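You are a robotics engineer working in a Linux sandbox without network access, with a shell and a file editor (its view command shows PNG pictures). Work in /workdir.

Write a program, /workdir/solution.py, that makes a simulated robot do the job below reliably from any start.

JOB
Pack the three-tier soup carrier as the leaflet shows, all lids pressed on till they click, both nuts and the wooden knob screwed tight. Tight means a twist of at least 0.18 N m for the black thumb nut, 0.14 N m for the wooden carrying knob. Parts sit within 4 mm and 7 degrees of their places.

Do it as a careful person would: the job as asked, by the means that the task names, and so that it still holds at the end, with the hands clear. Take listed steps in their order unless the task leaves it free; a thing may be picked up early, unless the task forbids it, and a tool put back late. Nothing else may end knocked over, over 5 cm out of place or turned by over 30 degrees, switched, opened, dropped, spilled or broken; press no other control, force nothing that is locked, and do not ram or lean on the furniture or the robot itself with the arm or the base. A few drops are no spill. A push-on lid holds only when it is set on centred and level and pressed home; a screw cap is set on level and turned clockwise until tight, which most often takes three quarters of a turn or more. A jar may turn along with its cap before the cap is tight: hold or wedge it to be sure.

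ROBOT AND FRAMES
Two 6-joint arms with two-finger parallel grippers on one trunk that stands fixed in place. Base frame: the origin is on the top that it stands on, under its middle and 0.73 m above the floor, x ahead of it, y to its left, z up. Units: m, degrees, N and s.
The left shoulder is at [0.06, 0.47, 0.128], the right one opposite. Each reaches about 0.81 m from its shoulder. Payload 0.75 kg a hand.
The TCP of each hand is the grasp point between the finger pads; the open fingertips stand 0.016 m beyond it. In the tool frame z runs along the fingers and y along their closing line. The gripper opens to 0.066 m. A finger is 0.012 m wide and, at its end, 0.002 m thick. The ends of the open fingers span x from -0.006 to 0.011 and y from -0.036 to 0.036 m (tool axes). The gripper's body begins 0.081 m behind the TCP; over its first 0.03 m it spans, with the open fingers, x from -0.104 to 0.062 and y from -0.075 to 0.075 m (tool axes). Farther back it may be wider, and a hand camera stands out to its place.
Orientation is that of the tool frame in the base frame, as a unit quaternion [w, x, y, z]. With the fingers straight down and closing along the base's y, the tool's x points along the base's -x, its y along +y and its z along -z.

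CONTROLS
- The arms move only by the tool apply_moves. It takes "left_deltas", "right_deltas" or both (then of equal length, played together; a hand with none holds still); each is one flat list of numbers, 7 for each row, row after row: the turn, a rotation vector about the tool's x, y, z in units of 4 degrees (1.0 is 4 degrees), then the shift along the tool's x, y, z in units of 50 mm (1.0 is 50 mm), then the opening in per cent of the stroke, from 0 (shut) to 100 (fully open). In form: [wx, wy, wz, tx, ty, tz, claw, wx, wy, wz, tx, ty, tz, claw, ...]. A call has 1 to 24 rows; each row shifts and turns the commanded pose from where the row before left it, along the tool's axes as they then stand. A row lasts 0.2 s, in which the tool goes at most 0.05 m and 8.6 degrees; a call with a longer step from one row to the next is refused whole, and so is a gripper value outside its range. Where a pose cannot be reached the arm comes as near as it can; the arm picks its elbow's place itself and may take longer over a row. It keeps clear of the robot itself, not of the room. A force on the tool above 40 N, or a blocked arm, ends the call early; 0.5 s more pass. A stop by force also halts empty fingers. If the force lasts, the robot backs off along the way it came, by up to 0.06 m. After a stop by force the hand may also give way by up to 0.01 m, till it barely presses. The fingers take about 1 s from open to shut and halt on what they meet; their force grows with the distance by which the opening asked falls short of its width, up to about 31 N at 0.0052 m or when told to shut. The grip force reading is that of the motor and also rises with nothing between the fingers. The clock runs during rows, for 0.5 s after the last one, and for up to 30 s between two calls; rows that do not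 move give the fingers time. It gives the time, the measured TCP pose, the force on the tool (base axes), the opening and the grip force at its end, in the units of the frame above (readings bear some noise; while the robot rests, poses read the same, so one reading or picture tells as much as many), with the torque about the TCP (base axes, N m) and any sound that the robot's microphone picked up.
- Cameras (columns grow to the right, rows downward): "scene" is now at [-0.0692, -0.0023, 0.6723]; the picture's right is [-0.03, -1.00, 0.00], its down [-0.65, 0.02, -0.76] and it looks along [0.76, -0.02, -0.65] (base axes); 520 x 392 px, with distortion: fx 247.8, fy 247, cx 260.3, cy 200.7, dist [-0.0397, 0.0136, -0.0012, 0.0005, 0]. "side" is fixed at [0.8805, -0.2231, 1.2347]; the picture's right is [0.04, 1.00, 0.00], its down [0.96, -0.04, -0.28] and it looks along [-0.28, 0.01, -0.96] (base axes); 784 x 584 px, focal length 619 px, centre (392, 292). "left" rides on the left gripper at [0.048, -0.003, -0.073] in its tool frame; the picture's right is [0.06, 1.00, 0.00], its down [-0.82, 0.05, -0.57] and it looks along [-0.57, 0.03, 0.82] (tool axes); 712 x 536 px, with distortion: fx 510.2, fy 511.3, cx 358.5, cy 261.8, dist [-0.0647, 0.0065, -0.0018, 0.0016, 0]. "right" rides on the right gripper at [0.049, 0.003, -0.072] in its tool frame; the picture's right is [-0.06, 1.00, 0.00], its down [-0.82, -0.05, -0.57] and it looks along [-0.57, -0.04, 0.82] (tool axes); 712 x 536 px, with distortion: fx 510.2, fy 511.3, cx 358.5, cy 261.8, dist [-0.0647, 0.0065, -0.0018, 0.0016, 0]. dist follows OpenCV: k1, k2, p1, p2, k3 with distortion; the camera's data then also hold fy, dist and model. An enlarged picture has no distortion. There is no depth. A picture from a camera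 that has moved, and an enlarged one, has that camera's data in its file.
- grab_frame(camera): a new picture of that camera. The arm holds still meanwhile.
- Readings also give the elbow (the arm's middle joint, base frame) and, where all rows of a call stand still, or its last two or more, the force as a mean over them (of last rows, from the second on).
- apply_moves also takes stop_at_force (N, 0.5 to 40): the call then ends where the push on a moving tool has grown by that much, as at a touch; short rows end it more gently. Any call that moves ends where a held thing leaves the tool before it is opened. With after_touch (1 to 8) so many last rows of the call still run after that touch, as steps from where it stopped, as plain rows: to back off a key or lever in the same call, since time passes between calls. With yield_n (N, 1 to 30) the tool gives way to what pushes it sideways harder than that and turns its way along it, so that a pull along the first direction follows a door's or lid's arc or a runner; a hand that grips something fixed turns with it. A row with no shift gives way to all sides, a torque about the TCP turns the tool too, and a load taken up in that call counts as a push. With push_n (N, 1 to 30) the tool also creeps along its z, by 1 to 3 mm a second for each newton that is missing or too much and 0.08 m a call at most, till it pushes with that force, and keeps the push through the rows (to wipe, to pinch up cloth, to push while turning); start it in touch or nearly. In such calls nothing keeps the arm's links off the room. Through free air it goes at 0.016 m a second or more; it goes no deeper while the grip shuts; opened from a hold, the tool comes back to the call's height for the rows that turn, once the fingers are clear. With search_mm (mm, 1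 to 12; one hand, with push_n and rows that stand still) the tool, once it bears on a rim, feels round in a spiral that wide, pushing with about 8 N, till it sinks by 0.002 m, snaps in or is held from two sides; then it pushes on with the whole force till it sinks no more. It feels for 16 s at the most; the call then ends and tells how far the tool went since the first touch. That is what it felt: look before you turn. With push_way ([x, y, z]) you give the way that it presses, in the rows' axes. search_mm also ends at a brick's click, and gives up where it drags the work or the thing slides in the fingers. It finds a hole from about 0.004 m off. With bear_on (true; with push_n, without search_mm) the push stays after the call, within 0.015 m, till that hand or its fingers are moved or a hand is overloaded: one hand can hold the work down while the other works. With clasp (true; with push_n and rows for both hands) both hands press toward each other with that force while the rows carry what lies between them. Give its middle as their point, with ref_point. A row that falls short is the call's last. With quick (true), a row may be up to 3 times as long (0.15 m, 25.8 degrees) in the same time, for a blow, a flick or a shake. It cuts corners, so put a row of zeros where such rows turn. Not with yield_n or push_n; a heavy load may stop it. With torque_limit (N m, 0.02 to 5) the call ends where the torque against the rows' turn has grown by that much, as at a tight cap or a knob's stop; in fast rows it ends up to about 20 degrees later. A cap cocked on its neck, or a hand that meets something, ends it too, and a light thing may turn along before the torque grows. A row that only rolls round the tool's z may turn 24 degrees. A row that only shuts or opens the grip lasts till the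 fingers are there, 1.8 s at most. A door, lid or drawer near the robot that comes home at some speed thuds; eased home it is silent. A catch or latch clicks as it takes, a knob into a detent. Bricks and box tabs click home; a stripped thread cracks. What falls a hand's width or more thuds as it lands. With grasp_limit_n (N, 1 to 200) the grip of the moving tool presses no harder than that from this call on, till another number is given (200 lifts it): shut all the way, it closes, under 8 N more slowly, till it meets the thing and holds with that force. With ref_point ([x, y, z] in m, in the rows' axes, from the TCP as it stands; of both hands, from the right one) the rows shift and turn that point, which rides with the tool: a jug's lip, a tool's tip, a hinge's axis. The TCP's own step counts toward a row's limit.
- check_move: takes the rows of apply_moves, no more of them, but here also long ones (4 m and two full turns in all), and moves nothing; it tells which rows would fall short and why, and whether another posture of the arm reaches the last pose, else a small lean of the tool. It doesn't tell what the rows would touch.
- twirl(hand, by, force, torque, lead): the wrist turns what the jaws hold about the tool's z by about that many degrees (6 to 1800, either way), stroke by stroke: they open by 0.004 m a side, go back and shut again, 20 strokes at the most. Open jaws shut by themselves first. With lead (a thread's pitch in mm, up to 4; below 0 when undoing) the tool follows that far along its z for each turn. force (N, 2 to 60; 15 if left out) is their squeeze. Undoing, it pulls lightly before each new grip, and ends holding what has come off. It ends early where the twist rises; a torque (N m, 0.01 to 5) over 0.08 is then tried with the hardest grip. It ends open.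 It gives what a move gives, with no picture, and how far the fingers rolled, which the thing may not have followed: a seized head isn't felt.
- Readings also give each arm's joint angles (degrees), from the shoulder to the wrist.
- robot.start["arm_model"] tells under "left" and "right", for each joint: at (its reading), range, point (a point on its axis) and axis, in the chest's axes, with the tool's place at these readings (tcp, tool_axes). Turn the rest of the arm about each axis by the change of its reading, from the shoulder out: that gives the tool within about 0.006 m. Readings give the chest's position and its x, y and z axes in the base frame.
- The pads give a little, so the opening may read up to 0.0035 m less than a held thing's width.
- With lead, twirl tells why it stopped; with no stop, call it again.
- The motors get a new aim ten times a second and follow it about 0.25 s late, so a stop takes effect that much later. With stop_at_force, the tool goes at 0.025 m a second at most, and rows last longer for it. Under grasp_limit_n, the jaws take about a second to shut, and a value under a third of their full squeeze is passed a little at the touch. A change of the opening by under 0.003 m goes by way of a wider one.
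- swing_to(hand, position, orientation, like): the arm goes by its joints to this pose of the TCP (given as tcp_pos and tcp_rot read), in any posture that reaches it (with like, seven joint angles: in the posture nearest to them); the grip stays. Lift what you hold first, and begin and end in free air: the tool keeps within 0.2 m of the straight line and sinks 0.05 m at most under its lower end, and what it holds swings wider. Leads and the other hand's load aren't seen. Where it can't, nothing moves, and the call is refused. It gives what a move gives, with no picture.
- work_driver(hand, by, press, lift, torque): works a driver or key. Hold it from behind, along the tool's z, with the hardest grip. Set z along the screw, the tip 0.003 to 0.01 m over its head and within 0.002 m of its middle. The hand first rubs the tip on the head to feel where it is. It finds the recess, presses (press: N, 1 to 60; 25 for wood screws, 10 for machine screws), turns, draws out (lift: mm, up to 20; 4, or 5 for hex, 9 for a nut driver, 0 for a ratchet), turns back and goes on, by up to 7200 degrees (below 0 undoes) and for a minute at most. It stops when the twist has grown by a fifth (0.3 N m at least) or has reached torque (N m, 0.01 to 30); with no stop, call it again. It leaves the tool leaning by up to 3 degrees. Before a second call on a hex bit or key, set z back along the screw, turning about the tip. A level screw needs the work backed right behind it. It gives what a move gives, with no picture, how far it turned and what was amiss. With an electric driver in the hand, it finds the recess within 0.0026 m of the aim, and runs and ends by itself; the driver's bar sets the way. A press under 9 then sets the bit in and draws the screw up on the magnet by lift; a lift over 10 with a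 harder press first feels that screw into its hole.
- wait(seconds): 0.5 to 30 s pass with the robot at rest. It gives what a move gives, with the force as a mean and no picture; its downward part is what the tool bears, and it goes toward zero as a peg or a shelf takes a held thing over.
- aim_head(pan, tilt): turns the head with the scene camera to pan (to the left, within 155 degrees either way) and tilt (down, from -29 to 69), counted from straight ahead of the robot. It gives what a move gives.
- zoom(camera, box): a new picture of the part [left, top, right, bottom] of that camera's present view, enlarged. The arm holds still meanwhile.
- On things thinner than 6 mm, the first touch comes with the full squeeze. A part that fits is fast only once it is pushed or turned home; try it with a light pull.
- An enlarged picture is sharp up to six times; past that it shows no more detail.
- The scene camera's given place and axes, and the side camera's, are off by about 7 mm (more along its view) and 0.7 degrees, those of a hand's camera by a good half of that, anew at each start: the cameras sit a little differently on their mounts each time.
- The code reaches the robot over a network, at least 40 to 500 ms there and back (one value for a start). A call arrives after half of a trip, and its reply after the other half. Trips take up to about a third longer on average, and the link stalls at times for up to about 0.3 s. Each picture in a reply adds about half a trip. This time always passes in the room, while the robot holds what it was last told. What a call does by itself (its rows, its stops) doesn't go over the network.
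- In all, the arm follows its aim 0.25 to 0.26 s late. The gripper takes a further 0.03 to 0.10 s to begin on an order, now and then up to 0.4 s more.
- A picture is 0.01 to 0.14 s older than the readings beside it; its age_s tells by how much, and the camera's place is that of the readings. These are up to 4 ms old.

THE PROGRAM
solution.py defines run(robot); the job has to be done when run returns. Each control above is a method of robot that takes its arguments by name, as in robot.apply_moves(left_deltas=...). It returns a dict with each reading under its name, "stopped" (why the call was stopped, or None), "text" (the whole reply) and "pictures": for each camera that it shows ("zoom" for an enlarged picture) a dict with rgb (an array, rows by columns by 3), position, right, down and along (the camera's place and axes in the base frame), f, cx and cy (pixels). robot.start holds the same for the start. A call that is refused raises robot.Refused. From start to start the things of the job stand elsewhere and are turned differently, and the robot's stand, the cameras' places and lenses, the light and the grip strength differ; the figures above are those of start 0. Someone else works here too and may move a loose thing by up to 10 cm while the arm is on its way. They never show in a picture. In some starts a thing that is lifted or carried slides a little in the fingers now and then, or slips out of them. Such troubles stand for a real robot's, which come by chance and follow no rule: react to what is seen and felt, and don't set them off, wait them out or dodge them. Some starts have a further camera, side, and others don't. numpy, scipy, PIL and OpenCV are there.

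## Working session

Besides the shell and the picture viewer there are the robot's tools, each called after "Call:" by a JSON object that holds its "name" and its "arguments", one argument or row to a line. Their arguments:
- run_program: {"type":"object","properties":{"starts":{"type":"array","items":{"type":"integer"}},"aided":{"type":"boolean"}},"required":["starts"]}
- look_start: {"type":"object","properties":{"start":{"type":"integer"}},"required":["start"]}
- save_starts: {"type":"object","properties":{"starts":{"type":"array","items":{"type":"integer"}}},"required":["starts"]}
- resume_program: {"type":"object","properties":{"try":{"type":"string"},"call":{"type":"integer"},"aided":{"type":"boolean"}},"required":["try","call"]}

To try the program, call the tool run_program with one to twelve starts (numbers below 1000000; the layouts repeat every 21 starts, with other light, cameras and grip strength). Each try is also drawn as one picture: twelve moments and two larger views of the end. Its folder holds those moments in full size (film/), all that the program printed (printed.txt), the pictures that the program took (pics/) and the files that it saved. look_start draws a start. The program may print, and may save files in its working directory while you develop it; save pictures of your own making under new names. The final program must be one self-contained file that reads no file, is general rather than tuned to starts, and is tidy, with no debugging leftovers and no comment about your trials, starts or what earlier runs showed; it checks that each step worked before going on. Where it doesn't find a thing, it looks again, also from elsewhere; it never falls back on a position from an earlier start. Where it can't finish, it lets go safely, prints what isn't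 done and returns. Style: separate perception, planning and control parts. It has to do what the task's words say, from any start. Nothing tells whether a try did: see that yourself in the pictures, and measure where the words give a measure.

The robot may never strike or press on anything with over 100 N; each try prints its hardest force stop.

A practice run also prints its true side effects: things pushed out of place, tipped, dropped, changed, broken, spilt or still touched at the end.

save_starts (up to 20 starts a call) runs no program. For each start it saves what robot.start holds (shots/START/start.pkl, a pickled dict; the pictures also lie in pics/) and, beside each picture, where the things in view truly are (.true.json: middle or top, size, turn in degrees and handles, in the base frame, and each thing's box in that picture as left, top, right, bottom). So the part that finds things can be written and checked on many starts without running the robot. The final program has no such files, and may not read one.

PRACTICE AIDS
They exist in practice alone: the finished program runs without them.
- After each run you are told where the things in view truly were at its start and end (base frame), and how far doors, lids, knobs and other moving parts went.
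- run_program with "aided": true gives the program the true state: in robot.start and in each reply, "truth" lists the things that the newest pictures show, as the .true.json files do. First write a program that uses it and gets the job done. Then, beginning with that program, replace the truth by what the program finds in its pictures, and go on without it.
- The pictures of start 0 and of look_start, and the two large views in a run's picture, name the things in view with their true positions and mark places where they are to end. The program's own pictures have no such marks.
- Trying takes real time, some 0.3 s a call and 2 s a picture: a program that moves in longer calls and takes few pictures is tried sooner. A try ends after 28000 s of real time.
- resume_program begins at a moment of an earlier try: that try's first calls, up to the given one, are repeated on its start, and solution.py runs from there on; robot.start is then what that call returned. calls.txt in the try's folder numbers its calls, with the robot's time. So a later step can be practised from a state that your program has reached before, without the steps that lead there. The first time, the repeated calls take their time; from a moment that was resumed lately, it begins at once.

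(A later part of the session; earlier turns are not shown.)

```bash
cd /workdir; cat src/d_vision.py src/e_belief.py
```

```text
from c_parts import *

# =============================================================================
# Perception: pictures
# =============================================================================

# Ranges of hue (degrees), saturation and brightness, the last as a share of the table's.
COLOURS = {
    "blue": ((195, 250), (0.12, 1), (0.1, 1)), "green": ((58, 120), (0.35, 1), (0.1, 0.8)),
    "red": ((0, 22), (0.45, 1), (0.3, 1)), "orange": ((16, 29), (0.4, 1), (0.9, 3)),
    "crust": ((33, 41), (0.45, 0.7), (0.7, 1.4)), "yellow": ((41, 62), (0.45, 1), (0.35, 1.3)),
    "chutney": ((75, 150), (0.1, 1), (0.3, 1.3)), "brown": ((15, 31), (0.3, 0.85), (0.15, 0.7)),
    "wood": ((26, 36), (0.35, 0.6), (0.65, 1.3)), "black": (None, (0, 0.3), (0, 0.55)),
    "grey": (None, (0, 0.35), (0, 0.8)), "steel": (None, (0, 0.13), (0.4, 9)), "white": (None, (0, 0.25), (0.6, 9))}
TABLE_TINT = np.array([1.0, 0.955, 0.84])
OPPONENT_COLOURS = np.array([[0.33, 0.34, 0.33], [0.8, -0.8, 0], [0.35, 0.35, -0.7]], np.float32)
DIRECTIONS = 12
FINEST_GRAIN = 0.3 * MM
HAND_MARGIN = 0.8 * MM
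GOOD_FIT = 0.5
SCATTER = np.vstack([np.zeros(6), 1.3 * np.random.default_rng(0).normal(size=(19, 6))])


class Pinhole:
    """A picture without distortion: rgb, f, centre and the camera's pose."""

    @property
    def eye(self):
        return self.pose[:3, 3]

    @property
    def size(self):
        return np.array(self.rgb.shape[1::-1])

    def depth(self, points):
        return (points - self.eye) @ self.pose[:3, 2]

    def project(self, points):
        return (points - self.eye) @ self.pose[:3, :2] * self.f / np.maximum(self.depth(points), MM)[..., None] + self.centre

    def shows(self, points, border=2):
        pixels = self.project(points)
        return np.all((pixels > border) & (pixels < self.size - 1 - border), -1) & (self.depth(points) > 0.02)

    def ray(self, pixel):
        return self.pose[:3, :3] @ np.r_[(pixel - self.centre) / self.f, 1]

    def at_height(self, pixel, height):
        ray = self.ray(pixel)
        return self.eye + ray * (height - self.eye[2]) / min(ray[2], -0.01)

    def bounds(self, points, border):
        """The corners of the part of the picture that holds the points."""
        pixels = self.project(points)
        return [np.clip(corner, 0, self.size).astype(int) for corner in (pixels.min(0) - border, pixels.max(0) + border)]


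class View(Pinhole):
    """A picture, with the arms' joints and openings at its time."""

    def __init__(self, picture, camera, postures):
        self.camera, self.postures = camera, postures
        self.f, self.centre = picture["f"], np.array([picture["cx"], picture["cy"]]) - 0.5
        self.rgb = np.asarray(picture["rgb"], np.uint8)
        if np.any(picture.get("dist", 0)):
            lens, plain = (np.array([[self.f, 0, self.centre[0]], [0, fy, self.centre[1]], [0, 0, 1]])
                           for fy in (picture.get("fy", self.f), self.f))
            maps = cv2.initUndistortRectifyMap(lens, np.array(picture["dist"]), None, plain, self.size, cv2.CV_32FC1)
            self.rgb = cv2.remap(self.rgb, *maps, cv2.INTER_CUBIC, borderMode=cv2.BORDER_REPLICATE)
        self.pose = read_camera_pose(picture)
        self.robot, self.scaled = [], {}

    def whole(self, scale):
        """The whole picture as a patch of about that scale."""
        steps = min(round(2 * np.log2(scale)), 0)
        if steps not in self.scaled:
            self.scaled[steps] = Patch(self, np.zeros(2, int), self.size, 2 ** (steps / 2))
        self.scaled[steps].pose = self.pose
        return self.scaled[steps]

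    def visible(self, points, things):
        """Tells which points are in the picture and hidden neither by things nor by the robot."""
        seen = self.shows(points)
        for solids, margin in ((things, {}), (self.robot, {"margin": HAND_MARGIN})):
            for shape, pose in solids:
                if seen.any():
                    seen[seen] = ~shape.hides(pose, self.eye, points[seen], **margin)
        return seen


def read_camera_pose(picture):
    u, _, v = np.linalg.svd(np.c_[picture["right"], picture["down"], picture["along"]])
    return make_pose(picture["position"], u @ v)


def table_colour(views, spots):
    """The table's colour as one camera shows it, from the paler half of its lit spots."""
    pixels = np.vstack([view.rgb[tuple(view.project(spots[view.shows(spots)]).astype(int).T[::-1])]
                        for view in views]).astype(float)
    pixels = pixels[pixels.max(1) > 0.6 * np.percentile(pixels.max(1), 80)]
    saturation = 1 - pixels.min(1) / pixels.max(1)
    return np.median(pixels[saturation < np.median(saturation)], 0)


def edge_weight(gx, gy, normal):
    """How clearly colour gradients show an edge with that normal, from 0 to 1."""
    nx, ny = normal[..., :1], normal[..., 1:]
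    strength = np.maximum(norm(gx * nx + gy * ny) - 1.5 * norm(gy * nx - gx * ny) - 0.5, 0)
    return strength / (strength + 2.5)


class Patch(Pinhole):
    """A part of a view, scaled down, in which edges and colours are sought."""

    def __init__(self, view, low, high, scale):
        self.view, self.pose = view, view.pose
        self.rgb = cv2.resize(view.rgb[low[1]:high[1], low[0]:high[0]].astype(np.float32), None,
                              fx=scale, fy=scale, interpolation=cv2.INTER_AREA)
        self.f, self.centre = view.f * scale, (view.centre - low + 0.5) * scale - 0.5
        smooth = cv2.transform(cv2.GaussianBlur(self.rgb, (0, 0), 0.8), OPPONENT_COLOURS)
        self.gradients = [cv2.Sobel(smooth, -1, dx, 1 - dx, scale=1 / 8) for dx in (1, 0)]
        self.maps = {}

    def visible(self, points, things):
        """Tells which points the patch shows past the things; with None for things, all count as shown."""
        return np.ones(len(points), bool) if things is None else self.view.visible(points, things) & self.shows(points)

    def outline(self, shape, pose, things, spacing):
        """The visible edge points of a shape, their pixels, their normals there, and their share of all."""
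        points, tangents = shape.edges(pose, self.eye, spacing * norm(apply(pose, shape.middle) - self.eye) / self.f)
        own = ~shape.hides(pose, self.eye, points)
        seen = self.visible(points[own], things)
        points, tangents = points[own][seen], tangents[own][seen]
        pixels = self.project(points)
        normals = unit(self.project(points + 1e-4 * tangents) - pixels)[:, ::-1] * [1, -1]
        return points, pixels, normals, len(points) / max(len(seen), 1)

    def peaks(self, pixels, normals, reach):
        """The offsets and weights of the clearest edges along each normal."""
        steps = np.arange(-reach - 0.5, reach + 0.6, 0.5)
        places = (pixels[:, None] + steps[:, None] * normals[:, None]).astype(np.float32)
        gx, gy = (cv2.remap(g, places, None, cv2.INTER_CUBIC) for g in self.gradients)
        slope = norm(gx * normals[:, None, :1] + gy * normals[:, None, 1:])
        before, here, after = slope[:, :-2], slope[:, 1:-1], slope[:, 2:]
        weights = edge_weight(gx, gy, normals[:, None])[:, 1:-1] * ((here > before) & (here >= after))
        offsets = steps[1:-1] + 0.25 * (before - after) / np.minimum(before + after - 2 * here, -1e-6)
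        best = np.argsort(-weights, 1)[:, :4]
        return np.take_along_axis(offsets, best, 1), np.take_along_axis(weights, best, 1)

    def map(self, key):
        """How well each pixel shows a colour (by name) or an edge (by the number of its direction)."""
        if key not in self.maps:
            if key in COLOURS:
                balanced = self.rgb * (TABLE_TINT / self.view.camera.table_colour).astype(np.float32)
                channels = cv2.split(cv2.cvtColor(cv2.GaussianBlur(balanced, (0, 0), 0.8), cv2.COLOR_RGB2HSV))
                excess = 0
                for channel, limits, slack in zip(channels, COLOURS[key], (5, 0.1, 0.12)):
                    if limits:
                        off = np.abs(wrap(channel - np.mean(limits), 360)) - np.ptp(limits) / 2
                        excess = excess + (np.maximum(off, 0) / slack) ** 2
                self.maps[key] = np.exp(-excess)
            else:
                normal = rot_z(key * np.pi / DIRECTIONS)[:2, 0].astype(np.float32)
                self.maps[key] = cv2.GaussianBlur(edge_weight(*self.gradients, normal), (0, 0), 1)
        return self.maps[key]

    def sweep(self, keys, pixels, reach):
        """The sum of the maps at the pixels, for each shift of them within reach."""
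        total = np.zeros((2 * reach + 1, 2 * reach + 1), np.float32)
        for key, (x, y) in zip(keys, np.rint(pixels).astype(int) - reach):
            piece = self.map(key)[max(y, 0):max(y + len(total), 0), max(x, 0):max(x + len(total), 0)]
            top, left = max(-y, 0), max(-x, 0)
            total[top:top + piece.shape[0], left:left + piece.shape[1]] += piece
        return total

    def sweep_edges(self, pixels, normals, reach):
        keys = np.rint(np.arctan2(normals[:, 1], normals[:, 0]) * DIRECTIONS / np.pi).astype(int) % DIRECTIONS
        return self.sweep(keys, pixels, reach) / max(len(pixels), 1)

    def sweep_colours(self, kind, pose, things, reach):
        """How well the colours of a thing agree with the picture, for each shift within reach."""
        agreement = np.ones((2 * reach + 1, 2 * reach + 1))
        for colour, points in kind.paints.items():
            points = apply(pose, points)
            points = points[~kind.shape.hides(pose, self.eye, points) & self.visible(points, things)]
            agreement *= (self.sweep([colour] * len(points), self.project(points), reach) + 0.5) / (len(points) + 1)
        return agreement ** (1 / max(len(kind.paints), 1))


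def in_the_way(view, things, middle, radius):
    """Those of the things that may hide something of a ball."""
    way, span = unit(middle - view.eye), norm(middle - view.eye)
    offsets = [apply(pose, shape.middle) - view.eye for shape, pose in things]
    return [thing for thing, offset in zip(things, offsets)
            if norm(offset - way * np.clip(offset @ way, 0, span)) < thing[0].radius + radius]


def patch_around(view, kind, pose, border, grain):
    """The patch that shows a thing with a border, at about grain a pixel; None if it is out of view."""
    points = apply(pose, kind.surface[::3])
    points = points[view.shows(points)]
    if len(points) < 8:
        return None
    pixel = np.median(view.depth(points)) / view.f
    scale = min(pixel / grain, 1.0)
    return Patch(view, *view.bounds(points, border / pixel + 10 / scale), scale)


def top_shift(scores):
    """The best score of a sweep and its shift."""
    row, column = np.unravel_index(scores.argmax(), scores.shape)
    return scores[row, column], np.array([column, row]) - len(scores) // 2


def rough_shift(view, kind, pose, prior, things):
    """The likeliest change of a pose that puts the thing's outline on edges of the view, and its covariance."""
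    middle = apply(pose, kind.shape.middle)
    across = (view.pose[:3, :2] - np.outer(view.pose[:3, 2], (view.project(middle) - view.centre) / view.f)).T
    across = across @ lever(middle - pose[:3, 3])[:3]
    spread = across @ prior @ across.T
    radius = 3.5 * np.sqrt(np.linalg.eigvalsh(spread)[1])
    patch = radius > 5 * MM and patch_around(view, kind, pose, radius, max(radius / 25, kind.shape.radius / 70))
    if not patch:
        return np.zeros(6), prior
    pixel = max(patch.depth(middle), 0.05) / patch.f
    reach = int(radius / pixel) + 1
    _, pixels, normals, _ = patch.outline(kind.shape, pose, things, 4)
    shifts = np.stack(np.meshgrid(*[np.arange(-reach, reach + 1) * pixel] * 2), -1)
    penalty = 0.006 * np.sum(shifts @ np.linalg.inv(spread) * shifts, -1)
    shift = top_shift(patch.sweep_edges(pixels, normals, reach) - penalty)[1] * pixel
    gain = prior @ across.T @ np.linalg.inv(spread + np.eye(2) * MM ** 2)
    return gain @ shift, prior - gain @ across @ prior


def descend(edges, stiffness, change, steps, widths):
    """From each first step, seeks the step that puts the outline on edges; returns the best one's results."""
    slopes, offsets, weights = edges
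    for width in widths:
        shares = weights * np.exp(-0.5 * ((offsets - (steps @ slopes.T)[..., None]) / width) ** 2)
        matched = np.sqrt(shares.max(2))
        shares /= (shares.sum(2, keepdims=True) + 0.15) * 2 * width
        information = slopes.T * shares.sum(2)[:, None] @ slopes
        pull = np.sum(shares * offsets, 2) @ slopes - stiffness @ change
        steps = np.linalg.solve(information + stiffness, pull[..., None])[..., 0]
    best = np.argmax(matched.sum(1) - np.sum((steps + change) @ stiffness * (steps + change), 1))
    return steps[best], information[best], matched[best].mean()


class Fit:
    """The pose near a given one at which a thing's edges best match some views.

    quality tells how much of the visible outline lies on edges, seen how much of it is visible.
    """

    def __init__(self, views, kind, pose, prior, things, finest=FINEST_GRAIN):
        self.quality = self.seen = self.surprise = 0.0
        middle = apply(pose, kind.shape.middle)
        self.kind, self.things = kind, {view: in_the_way(view, things, middle, kind.shape.radius + 0.02) for view in views}
        self.change, spread = rough_shift(views[0], kind, pose, prior, self.things[views[0]])
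        stiffness = np.linalg.inv(prior)
        scatter = SCATTER @ np.linalg.cholesky(spread).T
        doubt = np.sqrt(np.trace(spread[:3, :3]) / 3) + np.sqrt(np.trace(spread[3:5, 3:5]) / 4) * kind.shape.radius
        finest = max(finest, kind.shape.radius / 300)
        for grain, reach, spacing, steps, widths in (
                (max(min(doubt / 3, kind.shape.radius / 25, 1.2 * MM), finest), 9, 5, scatter, (3, 2.4, 1.9, 1.5, 1.2, 1, 1)),
                (finest, 4, 4, scatter[:1], (1.6, 1.2, 1.0, 0.85, 0.7, 0.7))):
            self.pose = changed(pose, self.change)
            self.patches = [patch for view in views if (patch := patch_around(view, kind, self.pose, 2 * MM, grain))]
            edges = self.measure(reach, spacing)
            if len(edges[0]) < 10:
                self.quality = self.seen = 0.0
                return
            step, self.information, self.quality = descend(edges, stiffness, self.change, steps, widths)
            self.change = self.change + step
        self.pose = changed(pose, self.change)
        self.surprise = np.sqrt(self.change @ stiffness @ self.change)

    @property
    def good(self):
        return self.quality > GOOD_FIT and self.seen > 0.15 and self.surprise < 5

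    def measure(self, reach, spacing):
        """For each outline point, how it moves across its edge with the pose, and the edges near it."""
        rows, self.seen = [(np.zeros((0, 6)), np.zeros((0, 4)), np.zeros((0, 4)))], 0.0
        for patch in self.patches:
            points, pixels, normals, share = patch.outline(self.kind.shape, self.pose, self.things[patch.view], spacing)
            if len(points):
                pull = np.c_[normals * patch.f, -np.sum(normals * (pixels - patch.centre), 1)]
                pull = pull @ patch.pose[:3, :3].T / patch.depth(points)[:, None]
                rows.append((np.c_[pull, np.cross(points - self.pose[:3, 3], pull)], *patch.peaks(pixels, normals, reach)))
                self.seen += share
        return [np.vstack(column) for column in zip(*rows)]

    def colour(self):
        """How well the thing's colours agree with the views at the fitted pose."""
        return np.mean([patch.sweep_colours(self.kind, self.pose, self.things[patch.view], 0)[0, 0]
                        for patch in self.patches] or [0.0])


def align(view, things):
    """The camera pose, turned by up to some degrees, at which the things best match the view."""
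    patch = view.whole(0.35)
    best = (0.0, view.pose)
    for roll in np.arange(-8, 8.1, 1.0) * DEG:
        patch.pose = view.pose @ make_pose(axes=rot_z(roll))
        pixels, normals = (np.vstack(column) for column in zip(
            *(patch.outline(shape, pose, [], 4)[1:3] for shape, pose in things)))
        if len(pixels) > 40:
            score, shift = top_shift(patch.sweep_edges(pixels, normals, int(0.2 * patch.f)))
            middle = pixels.mean(0)
            turn = np.cross(unit(patch.ray(middle + shift)), unit(patch.ray(middle)))
            best = max(best, (score, changed(patch.pose, np.r_[0, 0, 0, turn])), key=rank)
    return best


def best_turn(view, kind, pose):
    """The pose, turned about its own axis, at which a thing with a round body best matches the view."""
    patch = view.whole(view.depth(pose[:3, 3]) / view.f / (1.5 * MM))
    return max((pose @ make_pose(axes=rot_z(turn)) for turn in np.arange(0, kind.period, 5 * DEG)),
               key=lambda turned: patch.sweep_edges(*patch.outline(kind.shape, turned, None, 4)[1:3], 8).max())
from d_vision import *

# =============================================================================
# Perception: what is known of the arms, the cameras and the things
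# =============================================================================

USUAL_TORQUES = np.array([0, 6.0, 3.5, 0, 0.2, 0])
DRIFT_SPAN = 0.5


def sigmas(across, height, tilt, turn):
    """The uncertainty of a pose, from millimetres and degrees."""
    return np.array([across * MM, across * MM, height * MM, tilt * DEG, tilt * DEG, turn * DEG])


class Placed:
    """Something with an uncertain pose, fixed to a parent or else to the table."""

    parent = None
    first_sigmas = np.zeros(6)

    def __init__(self, relative=None, parent=None):
        self.relative, self.parent = relative, parent

    @property
    def pose(self):
        return self.parent.pose @ self.relative if self.parent else self.relative

    def slopes(self, size):
        """How the pose changes with the filter's unknowns."""
        if self.parent:
            axes = self.parent.pose[:3, :3]
            slopes = lever(axes @ self.relative[:3, 3]) @ self.parent.slopes(size)
        else:
            axes, slopes = np.eye(3), np.zeros((6, size))
        slopes[:, self.slots] = np.kron(np.eye(2), axes)
        return slopes

    def correct(self, change):
        if self.relative is not None:
            self.relative = changed(self.relative, change)


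class Thing(Placed):
    seated = False

    def __init__(self, kind):
        super().__init__()
        self.kind, self.name = kind, kind.name

    @property
    def found(self):
        return self.relative is not None

    @property
    def middle(self):
        return apply(self.pose, self.kind.shape.middle)

    def rides_on(self, other):
        return self is other or self.parent is other or isinstance(self.parent, Thing) and self.parent.rides_on(other)


class Camera(Placed):
    def __init__(self, name, relative, parent=None):
        super().__init__(relative, parent)
        self.name, self.read_mount, self.table_colour = name, relative, None
        self.first_sigmas = sigmas(5, 5, 0.4, 0.4) if parent else sigmas(9, 9, 0.7, 0.7)


class ArmModel:
    """Where a hand truly is, given the joint readings q.

    The unknowns are the joints' offsets, their give under load, the base's
    pose, and a remainder that drifts as the arm moves.
    """

    drift_sigmas = sigmas(0.2, 0.2, 0.04, 0.04)
    first_sigmas = np.r_[np.array([1, 0.5, 0.5, 3, 3, 3]) * DEG, np.array([0, 0.05, 0.1, 0.3, 0.3, 0]) * DEG,
                         sigmas(7, 4, 0.4, 0.1), drift_sigmas]

    def __init__(self, chain, q):
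        self.chain, self.q, self.opening, self.load = chain, q, FULL_OPENING, None
        self.errors = np.zeros(len(self.first_sigmas))
        self.correct(self.errors)

    def correct(self, change):
        self.errors = self.errors + change
        shoulder = make_pose(self.chain.shoulder)
        self.base = changed(shoulder, self.errors[12:18]) @ inverse(shoulder)
        self.pose = self.tool(self.q)

    def strain(self, q):
        return self.chain.weight_torques(q, self.load) - USUAL_TORQUES

    def offsets(self, q):
        return self.errors[:6] + self.errors[6:12] * self.strain(q)

    def tool(self, q):
        return changed(self.base @ self.chain.tool(q + self.offsets(q)), self.errors[18:])

    def joints(self, tool):
        """The readings at which the tool truly has that pose, or None if it cannot."""
        q = self.chain.joints(inverse(self.base) @ changed(tool, -self.errors[18:]))
        if q is not None:
            q = q - self.offsets(q - self.errors[:6])
            if np.all((q > JOINT_LOW) & (q < JOINT_HIGH)):
                return q
        return None

    def lowered(self, q, depth):
        """The posture in which the shoulder alone has taken the tool down by depth."""
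        return q - SHOULDER * depth / self.chain.jacobian(q)[2, 1]

    def slopes(self, size):
        jacobian = self.chain.jacobian(self.q + self.offsets(self.q))
        slopes = np.zeros((6, size))
        slopes[:, self.slots] = np.c_[jacobian, jacobian * self.strain(self.q),
                                      lever(self.pose[:3, 3] - self.chain.shoulder), np.eye(6)]
        return slopes

    def solids(self):
        """The hand's and the arm's shapes, each with its pose."""
        return [*hand_solids(self.pose, self.opening), (Shape(Balls(self.chain.bones(self.q), LINK_RADIUS)), self.base)]


class Filter:
    """An extended Kalman filter over the errors of all its members."""

    def __init__(self, members):
        self.members, self.size = members, 0
        for member in members:
            member.slots = slice(self.size, self.size + len(member.first_sigmas))
            self.size = member.slots.stop
        self.covariance = np.diag(np.concatenate([member.first_sigmas for member in members]) ** 2)

    def loosen(self, member, spread):
        self.covariance[member.slots, member.slots] += np.diag(spread ** 2)

    def forget(self, member, spread):
        self.covariance[member.slots] = self.covariance[:, member.slots] = 0
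        self.loosen(member, spread)

    def move(self, arm, q, opening):
        kept = np.exp(-norm(q - arm.q) / DRIFT_SPAN)
        drift = slice(arm.slots.stop - 6, arm.slots.stop)
        self.covariance[drift] *= kept
        self.covariance[:, drift] *= kept
        self.covariance[drift, drift] += np.diag(arm.drift_sigmas ** 2) * (1 - kept ** 2)
        arm.q, arm.opening = q, opening
        arm.correct(np.r_[np.zeros(18), (kept - 1) * arm.errors[18:]])

    def between(self, one, other):
        """How one pose changes against another with the unknowns."""
        slopes = one.slopes(self.size)
        return slopes - lever(one.pose[:3, 3] - other.pose[:3, 3]) @ other.slopes(self.size) if other else slopes

    def doubt(self, one, other):
        """The standard deviations of one pose against another."""
        slopes = self.between(one, other)
        return np.sqrt(np.diag(slopes @ self.covariance @ slopes.T))

    def attach(self, thing, parent):
        """Makes a thing ride with a new parent from where it is."""
        origin = parent.pose if parent else np.eye(4)
        transition = np.eye(self.size)
        transition[thing.slots] = np.kron(np.eye(2), origin[:3, :3].T) @ self.between(thing, parent)
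        self.covariance = transition @ self.covariance @ transition.T
        thing.relative, thing.parent = inverse(origin) @ thing.pose, parent

    def update(self, slopes, prior, change, information):
        """Takes in a change that was fitted under a prior, with the information that the fit had."""
        cross = self.covariance @ slopes.T
        correction = cross @ np.linalg.solve(prior, change)
        gained = cross @ np.linalg.solve(np.eye(len(change)) + information @ prior, information) @ cross.T
        self.covariance -= (gained + gained.T) / 2
        for member in self.members:
            member.correct(correction[member.slots])

    def measure(self, slopes, change, noise):
        """Takes in a measured change."""
        prior = slopes @ self.covariance @ slopes.T + np.diag(noise ** 2)
        self.update(slopes, prior, change, np.diag(1e4 / noise ** 2))
```

```bash
cd /workdir; cat src/f_world.py src/g_paths.py
```

```text
from e_belief import *

# =============================================================================
# Perception: finding and following the things
# =============================================================================

TABLE_LOW, TABLE_HIGH = np.array([0.12, -0.6]), np.array([0.78, 0.6])
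SEARCH_CELL = 0.11
ROUGHNESS = {BOARD: 1.5, LEAFLET: 3.0, SPOON: 0.4, HELD_SPOON: 1.5, HOLDER: 0.5, ROLL: 0.3, KNOB: 0.25}
TABLE_SPOTS = grid(TABLE_LOW, TABLE_HIGH, SEARCH_CELL)


def fit_noise(view, thing):
    """The covariance of the errors that every fit has, however many edges it uses."""
    way = thing.middle - view.eye
    blur = ROUGHNESS.get(thing.kind, 0.12) * MM + 0.2 * norm(way) / view.f
    lean = blur / thing.kind.shape.radius
    noise = np.diag(np.repeat([blur, lean], 3) ** 2)
    noise[:3, :3] += np.outer(way, way) * (1.5 * lean) ** 2
    to_origin = lever(thing.pose[:3, 3] - thing.middle)
    return to_origin @ noise @ to_origin.T


class World:
    """All things, arms and cameras, with one filter over their errors."""

    def __init__(self, arms, cameras):
        self.arms, self.cameras = arms, cameras
        self.things = [Thing(kind) for kind in (BOARD, LEAFLET, HELD_SPOON, *PART_KINDS) for _ in range(kind.count)]
        self.filter = Filter([*arms.values(), *cameras.values(), *self.things])

    def of(self, *kinds):
        return [thing for thing in self.things if thing.kind in kinds]

    def known(self):
        return [thing for thing in self.things if thing.found]

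    def solids(self, but=None):
        return [(thing.kind.shape, thing.pose) for thing in self.known() if thing is not but and thing.kind is not BOARD]

    def off_board(self, spots):
        """How far spots lie outside the nearer board; below 0 is inside."""
        overs = [np.abs((spots - board.pose[:2, 3]) @ board.pose[:2, :2]) - BOARD_HALF for board in self.of(BOARD) if board.found]
        gaps = [norm(np.maximum(over, 0)) + np.minimum(over.max(-1), 0) for over in overs]
        return np.min([np.ones(spots.shape[:-1]), *gaps], 0)

    def rests(self, kind, spot, axes):
        """The poses in which a thing with these axes may have come to rest near a spot."""
        gap = self.off_board(spot[:2])
        out = np.r_[self.off_board(spot[:2] + 1e-6 * np.eye(2)) - gap, 0] / 1e-6
        foot = max(kind.foot, 0.012)
        if kind in (BOARD, LEAFLET):
            ways = [(0, np.zeros(3))]
        else:
            ways = [(height, np.zeros(3)) for height, fits in ((BOARD_TOP, gap < 0.008), (0, gap > foot - 0.012)) if fits]
            if -0.008 < gap < foot + 0.012:
                ways += [(BOARD_TOP / span, np.cross(UP, out) * np.arcsin(BOARD_TOP / (span * foot)))
                         for span in (1.1, 1.4, 1.9)]
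        if kind is YOKE:
            ways += [(BOARD_TOP + 0.008, axes[:, 1] * lean * DEG) for lean in (0, 5, -5)]
        return [make_pose([*spot[:2], height - (kind.surface @ axes[2]).min()], rotation(lean) @ axes)
                for height, lean in ways]

    def stands_flat(self, kind, pose):
        level = BOARD_TOP * (pose[2, 3] > BOARD_TOP / 2)
        return kind is not SPOON and abs(pose[2, 3] - level) < 2.5 * MM and tilt_of(pose) < 2.5 * MM / kind.radius

    def place(self, thing, pose, view):
        """Starts afresh with a thing that a view shows at a pose."""
        if self.stands_flat(thing.kind, pose):
            level = BOARD_TOP * (pose[2, 3] > BOARD_TOP / 2)
            pose = make_pose(view.at_height(view.project(pose[:3, 3]), level), rot_z(yaw_of(pose)))
            spread = sigmas(60, 0.2, 0.15, 5)
        else:
            spread = sigmas(60, 3, 0.15 / thing.kind.shape.radius, 8)
        thing.relative, thing.parent = pose, None
        self.filter.forget(thing, spread)
        across = np.linalg.svd([thing.middle - view.eye])[2][1:] @ lever(thing.middle - thing.pose[:3, 3])[:3]
        self.filter.measure(across @ self.filter.between(thing, view.camera), np.zeros(2), np.full(2, 2 * MM))

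    def enter(self, view):
        """Takes over the postures of a view, and gives it the camera's pose and the robot's shapes."""
        for side, (q, opening) in view.postures.items():
            self.filter.move(self.arms[side], q, opening)
        view.pose = view.camera.pose
        view.robot = [(shape, pose) for arm in self.arms.values() for shape, pose in arm.solids()
                      if arm is not view.camera.parent or shape in FINGERS.values()]

    def shown_share(self, view, thing):
        """The share of a thing that lies in a view and is not hidden by others."""
        others = in_the_way(view, self.solids(but=thing), thing.middle, thing.kind.shape.radius)
        return view.visible(apply(thing.pose, thing.kind.surface[::5]), others).mean()

    @contextlib.contextmanager
    def looking_back(self):
        """Puts the arms back to their present postures after work on earlier views."""
        present = [(arm, arm.q, arm.opening) for arm in self.arms.values()]
        yield
        for posture in present:
            self.filter.move(*posture)

    def observe(self, view, things):
        """Learns from how the things look in a view, from the plainest on; returns the fit of each."""
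        def plainness(thing):
            share = view.visible(apply(thing.pose, thing.kind.surface[::5]), []).mean()
            return share ** 2 * thing.kind.shape.radius ** 0.3 / ROUGHNESS.get(thing.kind, 0.12)

        self.enter(view)
        fits = {}
        for thing in sorted(things, key=plainness, reverse=True):
            self.enter(view)
            slopes = self.filter.between(thing, view.camera)
            prior = slopes @ self.filter.covariance @ slopes.T + fit_noise(view, thing)
            fits[thing] = fit = Fit([view], thing.kind, thing.pose, prior, self.solids(but=thing))
            if fit.good:
                self.filter.update(slopes, prior, fit.change, fit.information)
        self.enter(view)
        return fits

    def find_bearings(self, view):
        """Learns roughly where a hand's camera points."""
        self.enter(view)
        _, pose = align(view, [(thing.kind.shape, thing.pose) for thing in self.known()])
        board = self.of(BOARD)[0]
        spot = view.at_height(view.centre, 0)
        moved = difference(view.pose @ inverse(pose) @ make_pose(spot), make_pose(spot))
        seen = np.kron(np.eye(2), view.pose[:3, :3].T)[[0, 1, 5]]
        slopes = seen @ lever(spot - board.pose[:3, 3]) @ self.filter.between(board, view.camera)
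        self.filter.measure(slopes, seen @ moved, np.array([5 * MM, 5 * MM, 1.2 * DEG]))

    def glimpses(self, view, kind, spots, stances):
        """Yields a score, a middle and axes wherever the view hints at a thing near one of the spots."""
        for spot, axes in itertools.product(spots, stances):
            pose = make_pose([*spot, BOARD_TOP / 2 - (kind.surface @ axes[2]).min()], axes)
            middle = apply(pose, kind.shape.middle)
            if view.shows(middle, -SEARCH_CELL / 2 * view.f / norm(middle - view.eye)):
                patch = view.whole(view.depth(middle) / view.f / max(kind.shape.radius / 30, 1.2 * MM))
                reach = int(0.6 * SEARCH_CELL * patch.f / patch.depth(middle))
                scores = patch.sweep_colours(kind, pose, None, reach)
                if scores.max() > 0.4:
                    scores = scores * patch.sweep_edges(*patch.outline(kind.shape, pose, None, 4)[1:3], reach)
                    tops = (scores == cv2.dilate(scores, np.ones((15, 15)))) & (scores > max(0.6 * scores.max(), 0.05))
                    for row, column in np.argwhere(tops)[:6]:
                        pixel = patch.project(middle) + [column - reach, row - reach]
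                        yield scores[row, column], patch.at_height(pixel, middle[2]), axes

    def examine(self, views, kind, middle, stances):
        """Fits a thing that the first view shows at about middle; returns its match, from 0 to 1, and its pose."""
        things, first = self.solids(), views[0]
        points = apply(make_pose(middle - kind.shape.middle), kind.surface[::4])
        worth = {view: view.visible(points, in_the_way(view, things, middle, kind.shape.radius)).mean() for view in views[1:]}
        views = [first, *sorted((view for view in worth if worth[view] > 0.4), key=worth.get)[-4:]]
        lean = 0.12 / kind.shape.radius if len(views) > 1 else 0.7
        prior = np.diag(sigmas(3, 2.5 if kind in PART_KINDS and len(views) > 1 else 0.3, lean if kind in PART_KINDS else 0.01, 8) ** 2)
        matches = [(0.0, None)]
        for axes in stances:
            for pose in self.rests(kind, middle, axes):
                there = apply(pose, kind.shape.middle)
                pose = shifted(pose, first.at_height(first.project(middle), there[2]) - there)
                if kind.foot and kind.period:
                    pose = best_turn(first, kind, pose)
                fit = Fit(views, kind, pose, prior, things, 0.7 * MM)
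                if fit.seen > 0.3:
                    likely = 1 if self.stands_flat(kind, pose) else 0.96
                    matches.append((likely * fit.quality * np.sqrt(fit.colour()) * min(fit.seen, 1) ** 0.25, fit.pose))
        return max(matches, key=rank)

    def has_room(self, kind, middle):
        points = middle + np.vstack([[0, 0, 0], ring(kind.shape.high[:2].min() / MM / 2, 0, 8)])
        return all(thing.kind.bulk.distance(apply(inverse(thing.pose), points), 0.01) > 0 for thing in self.known()
                   if thing.kind not in (BOARD, HOLDER) or kind is BOARD)

    def search(self, kind, views, spots, stances, jointly):
        """Seeks the missing things of a kind near the spots; returns those that it found.

        Hints are examined in all views jointly, or else in the one that gave them.
        """
        missing = [thing for thing in self.of(kind) if not thing.found]
        for view in views:
            self.enter(view)
        hints = sorted(((*hint, view) for view in views for hint in self.glimpses(view, kind, spots, stances)),
                       key=rank, reverse=True)
        tried, matches, found = [], [], []
        for _, middle, axes, view in hints:
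            repeats = sum(norm(middle - other) < 0.015 for other in tried)
            if len(tried) < 5 + 3 * len(missing) and repeats < 2 and self.has_room(kind, middle):
                tried.append(middle)
                others = [other for other in views if jointly and other is not view]
                matches.append((*self.examine([view, *others], kind, middle, [axes]), view))
        for score, pose, view in sorted(matches, key=rank, reverse=True):
            if score > kind.match and len(found) < len(missing) and self.has_room(kind, apply(pose, kind.shape.middle)):
                found.append(missing[len(found)])
                self.enter(view)
                self.place(found[-1], pose, view)
        for view in views if jointly else ():
            self.observe(view, found)
        return found

    def sketch(self, overview, tiles):
        """Finds what the head's camera shows."""
        self.search(BOARD, [overview], TABLE_SPOTS, [rot_z(turn * DEG) for turn in (-4, 0, 4)], False)
        self.search(LEAFLET, [overview], TABLE_SPOTS, [rot_z(turn * DEG) for turn in range(-18, 19, 3)], False)
        for tile in tiles:
            self.observe(tile, self.known())
        for kind in (HELD_SPOON if kind is SPOON else kind for kind in PART_KINDS):
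            self.search(kind, tiles, TABLE_SPOTS, kind.stances(), False)

    def calibrate(self, views):
        """Learns the arms' errors from how their cameras see the things that plainly stand flat."""
        marks = [thing for thing in self.known() if self.stands_flat(thing.kind, thing.pose)]

        def wealth(view):
            self.enter(view)
            return view.visible(np.array([thing.middle for thing in marks]), []).sum()

        for view in sorted(views, key=lambda view: (view.camera.parent is None, wealth(view)), reverse=True):
            self.enter(view)
            if self.filter.doubt(view.camera, None)[3:].max() > 2 * DEG:
                self.find_bearings(view)
            self.observe(view, marks)
        self.refine(views, marks)

    def review(self, views):
        """Fits each part to all views at once, and gives up those that they do not bear out."""
        for view in views:
            self.enter(view)
        for thing in (thing for thing in self.known() if thing.kind not in (BOARD, LEAFLET)):
            pose, middle, thing.relative = thing.pose, thing.middle, None
            first = max((view for view in views if not view.camera.parent),
                        key=lambda view: view.shows(apply(pose, thing.kind.surface)).mean())
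            others = [view for view in views if view.camera.parent]
            score, fitted = self.examine([first, *others], thing.kind, middle, [rot_z(yaw_of(pose))])
            if score > thing.kind.match:
                self.place(thing, fitted, first)
        self.refine(views, self.known())

    def refine(self, views, things):
        """Goes through the views once more, from the present estimate."""
        self.filter.covariance *= 5
        for thing in things:
            flat = self.stands_flat(thing.kind, thing.pose)
            self.filter.forget(thing, sigmas(2, 0.2, 0.15, 2) if flat else sigmas(2, 2, 0.1 / thing.kind.shape.radius, 2))
        for view in views:
            self.observe(view, things)

    def complete(self, views):
        """Seeks all missing things in the views."""
        for kind in PART_KINDS:
            if kind is SPOON and self.of(HELD_SPOON):
                self.find_spoon(views)
                continue
            for toppled in (False, True):
                if not all(thing.found for thing in self.of(kind)) and not (toppled and kind.radius > 0.03):
                    self.search(kind, views, TABLE_SPOTS, kind.stances(toppled), True)

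    def find_spoon(self, views):
        """Seeks the spoon and its holder as one thing, and then follows each on its own."""
        holder, spoon = self.of(HELD_SPOON, SPOON)
        if holder.found or self.search(HELD_SPOON, views, TABLE_SPOTS, HELD_SPOON.stances(), True):
            holder.kind, spoon.parent, spoon.relative = HOLDER, holder, np.eye(4)
            self.filter.forget(spoon, sigmas(1, 0.3, 2, 4))
            self.filter.attach(spoon, None)
            for view in views:
                self.observe(view, [spoon])
from f_world import *

# =============================================================================
# Planning: clearance and paths
# =============================================================================

FAR = 0.02
TRAVEL_MARGIN = 0.018
WALL_Y = 0.625
FINGER_CORNERS = np.vstack([solid.corners for solid in FINGERS[1].solids])
PALM_CORNERS = np.vstack([solid.corners for solid in PALM.solids])
HAND_SKINS = {shape: shape.surface(8 * MM, 15 * MM) for shape in (*FINGERS.values(), PALM)}
LINK_SKIN = unit(grid([-1] * 3, [1] * 3, 0.5)) * LINK_RADIUS
ARM_BASE_SKIN = Lathe([(0, -128), (105, -128), (105, -108), (70, -108), (70, -40), (50, 25), (0, 25)]).surface(0.015, 0.015)


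class Unable(Exception):
    """A step cannot be done as it was meant to be."""


class Room:
    """What one arm has to keep clear of: the things as they stand now, and any further points."""

    def __init__(self, world, arm, but=None, with_other_arm=True, further=()):
        self.arm = arm
        points = [apply(thing.pose, thing.kind.skin) for thing in world.known()
                  if thing is not but and thing.kind is not BOARD and not thing.rides_on(arm)]
        points += [*further, *(other.chain.shoulder + ARM_BASE_SKIN for other in world.arms.values())]
        for other in (other for other in world.arms.values() if with_other_arm and other is not arm):
            points += [apply(pose, HAND_SKINS[shape]) for shape, pose in hand_solids(other.pose, other.opening)]
            points += [bone + LINK_SKIN for bone in other.chain.bones(other.q)]
        self.points = np.vstack(points)
        self.columns = np.array(self.points.T, np.float32, order="C")
        self.tree = cKDTree(self.points, balanced_tree=False)
        self.boards = [inverse(board.pose) for board in world.of(BOARD) if board.found]

    def above_ground(self, points):
        """The distance of each point from the table, the boards and the wall."""
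        gaps = np.minimum(points[:, 2], WALL_Y - points[:, 1])
        for board in self.boards if gaps.min() < FAR + BOARD_TOP else ():
            gaps = np.minimum(gaps, BOARD.shape.solids[0].distance(apply(board, points)))
        return gaps

    def around_hand(self, tool, opening):
        """The clearances of the fingers from things, of the fingers from the ground, and of the palm."""
        back = inverse(tool).astype(np.float32)
        x, y, z = back[:3, :3] @ self.columns + back[:3, 3:]
        near = np.flatnonzero((np.abs(x + 0.025) < 0.107) & (np.abs(y) < 0.095) & (np.abs(z + 0.08) < 0.116))
        x, y, z = x[near], np.abs(y[near]), z[near]
        corners = FINGER_CORNERS + [0, opening / 2, 0]
        ground = self.above_ground(apply(tool, np.vstack([corners, corners * [1, -1, 1], PALM_CORNERS])))
        return (FINGERS[1].distance(np.array([x, y - opening / 2, z]).T, FAR), ground[:2 * len(corners)].min(),
                min(PALM.distance(np.array([x, y, z]).T, FAR), ground[2 * len(corners):].min()))

    def around_links(self, q):
        return self.tree.query(self.arm.chain.bones(q)[4:], distance_upper_bound=FAR + LINK_RADIUS)[0].min() - LINK_RADIUS

    def clearance(self, q, opening, load):
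        """The clearance of the whole arm; load is None, or the kind of a held thing with its pose in the tool frame."""
        tool = self.arm.tool(q)
        least = min(*self.around_hand(tool, opening), self.around_links(q))
        if load:
            points = apply(tool @ load[1], load[0].surface[::2])
            least = min(least, self.tree.query(points, distance_upper_bound=FAR)[0].min(), self.above_ground(points).min())
        return least


def wrist_of(tool):
    return tool[:3, 3] - WRIST_TO_TCP * tool[:3, 2]


def follow(arm, tools):
    """The joint path through a row of tool poses, or None if the arm cannot follow them."""
    path = []
    for tool in tools:
        q = arm.joints(tool)
        if q is None or path and np.abs(q - path[-1]).max() > 30 * DEG:
            return None
        path.append(q)


def line(arm, end):
    """The joint path that takes the tool straight to a pose, or None."""
    change = difference(end, arm.pose)
    count = int(norm(change[:3]) / 0.01 + norm(change[3:]) / (5 * DEG)) + 2
    path = follow(arm, (changed(arm.pose, change * share) for share in np.linspace(0, 1, count)[1:]))
    return None if path is None else np.vstack([arm.q, path])


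def leg(arm, start, end, level):
    """The joint path between two postures; with level, a held thing is not tipped on the way."""
    first, last = arm.tool(start), arm.tool(end)
    shares = np.linspace(0, 1, int(norm(last[:3, 3] - first[:3, 3]) / 0.02 + np.abs(end - start).max() / (10 * DEG)) + 2)
    path = start + np.outer(shares, end - start)
    if level is None:
        return path
    tools = []
    for q, share in zip(path, shares):
        tool = arm.tool(q)
        up = unit((1 - share) * first[:3, :3] @ level + share * last[:3, :3] @ level)
        axes = shortest_turn(tool[:3, :3] @ level, up) @ tool[:3, :3]
        wrist = np.r_[wrist_of(tool)[:2], (1 - share) * wrist_of(first)[2] + share * wrist_of(last)[2]]
        tools.append(make_pose(wrist + WRIST_TO_TCP * axes[:, 2], axes))
    return follow(arm, tools)


def detours(arm, q):
    """Postures with the tool raised and drawn in from where q has it."""
    tool = arm.tool(q)
    inward = unit((arm.chain.shoulder - tool[:3, 3]) * [1, 1, 0])
    postures = (arm.joints(shifted(tool, inward * back + UP * rise))
                for back in (0, 0.05, 0.14) for rise in (0, 0.03, 0.065, 0.12, 0.2, 0.28)
                if back + rise > 0 and tool[2, 3] + rise < 0.42)
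    return [posture for posture in postures if posture is not None]


def route(room, start, end, opening, load):
    """A short way between two postures, as a list of joint paths, with the widest margin that there is room for."""
    for margin in TRAVEL_MARGIN * np.array([1, 0.6, 0.3]):
        if paths := route_with_margin(room, start, end, opening, load, margin):
            return paths
    raise Unable("there is no clear way")


def route_with_margin(room, start, end, opening, load, margin):
    arm = room.arm
    nodes = np.array([start, end, *detours(arm, start), *detours(arm, end)])
    places = np.array([arm.tool(q)[:3, 3] for q in nodes])
    lengths = norm(places[:, None] - places) + 0.05 * norm(nodes[:, None] - nodes) + 0.04
    lengths *= 1 + 3 * bool(load) * (places[:, None, 2] + places[:, 2])
    tight = np.array([room.clearance(q, opening, load) for q in nodes[:2]]) - 2 * MM

    def clear(q):
        away = norm(arm.tool(q)[:3, 3] - places[:2]) + 0.05 * norm(q - nodes[:2])
        return room.clearance(q, opening, load) > min(margin, *(tight + 0.12 * away))

    for node in (node for node, q in enumerate(nodes) if not clear(q)):
        lengths[node] = lengths[:, node] = 0
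    legs = {}
    while True:
        before = dijkstra(lengths, indices=0, return_predecessors=True)[1]
        if before[1] < 0:
            return None
        steps = [(before[1], 1)]
        while steps[0][0] != 0:
            steps.insert(0, (before[steps[0][0]], steps[0][0]))
        for step in (step for step in steps if step not in legs):
            path = leg(arm, *nodes[list(step)], load[1][:3, 2] if load else None)
            if path is None or not all(clear(q) for q in (*path[2:-1:3], *path[1:-1:3], *path[3:-1:3])):
                lengths[step] = 0
                break
            legs[step] = path
        else:
            return [legs[step] for step in steps]
```

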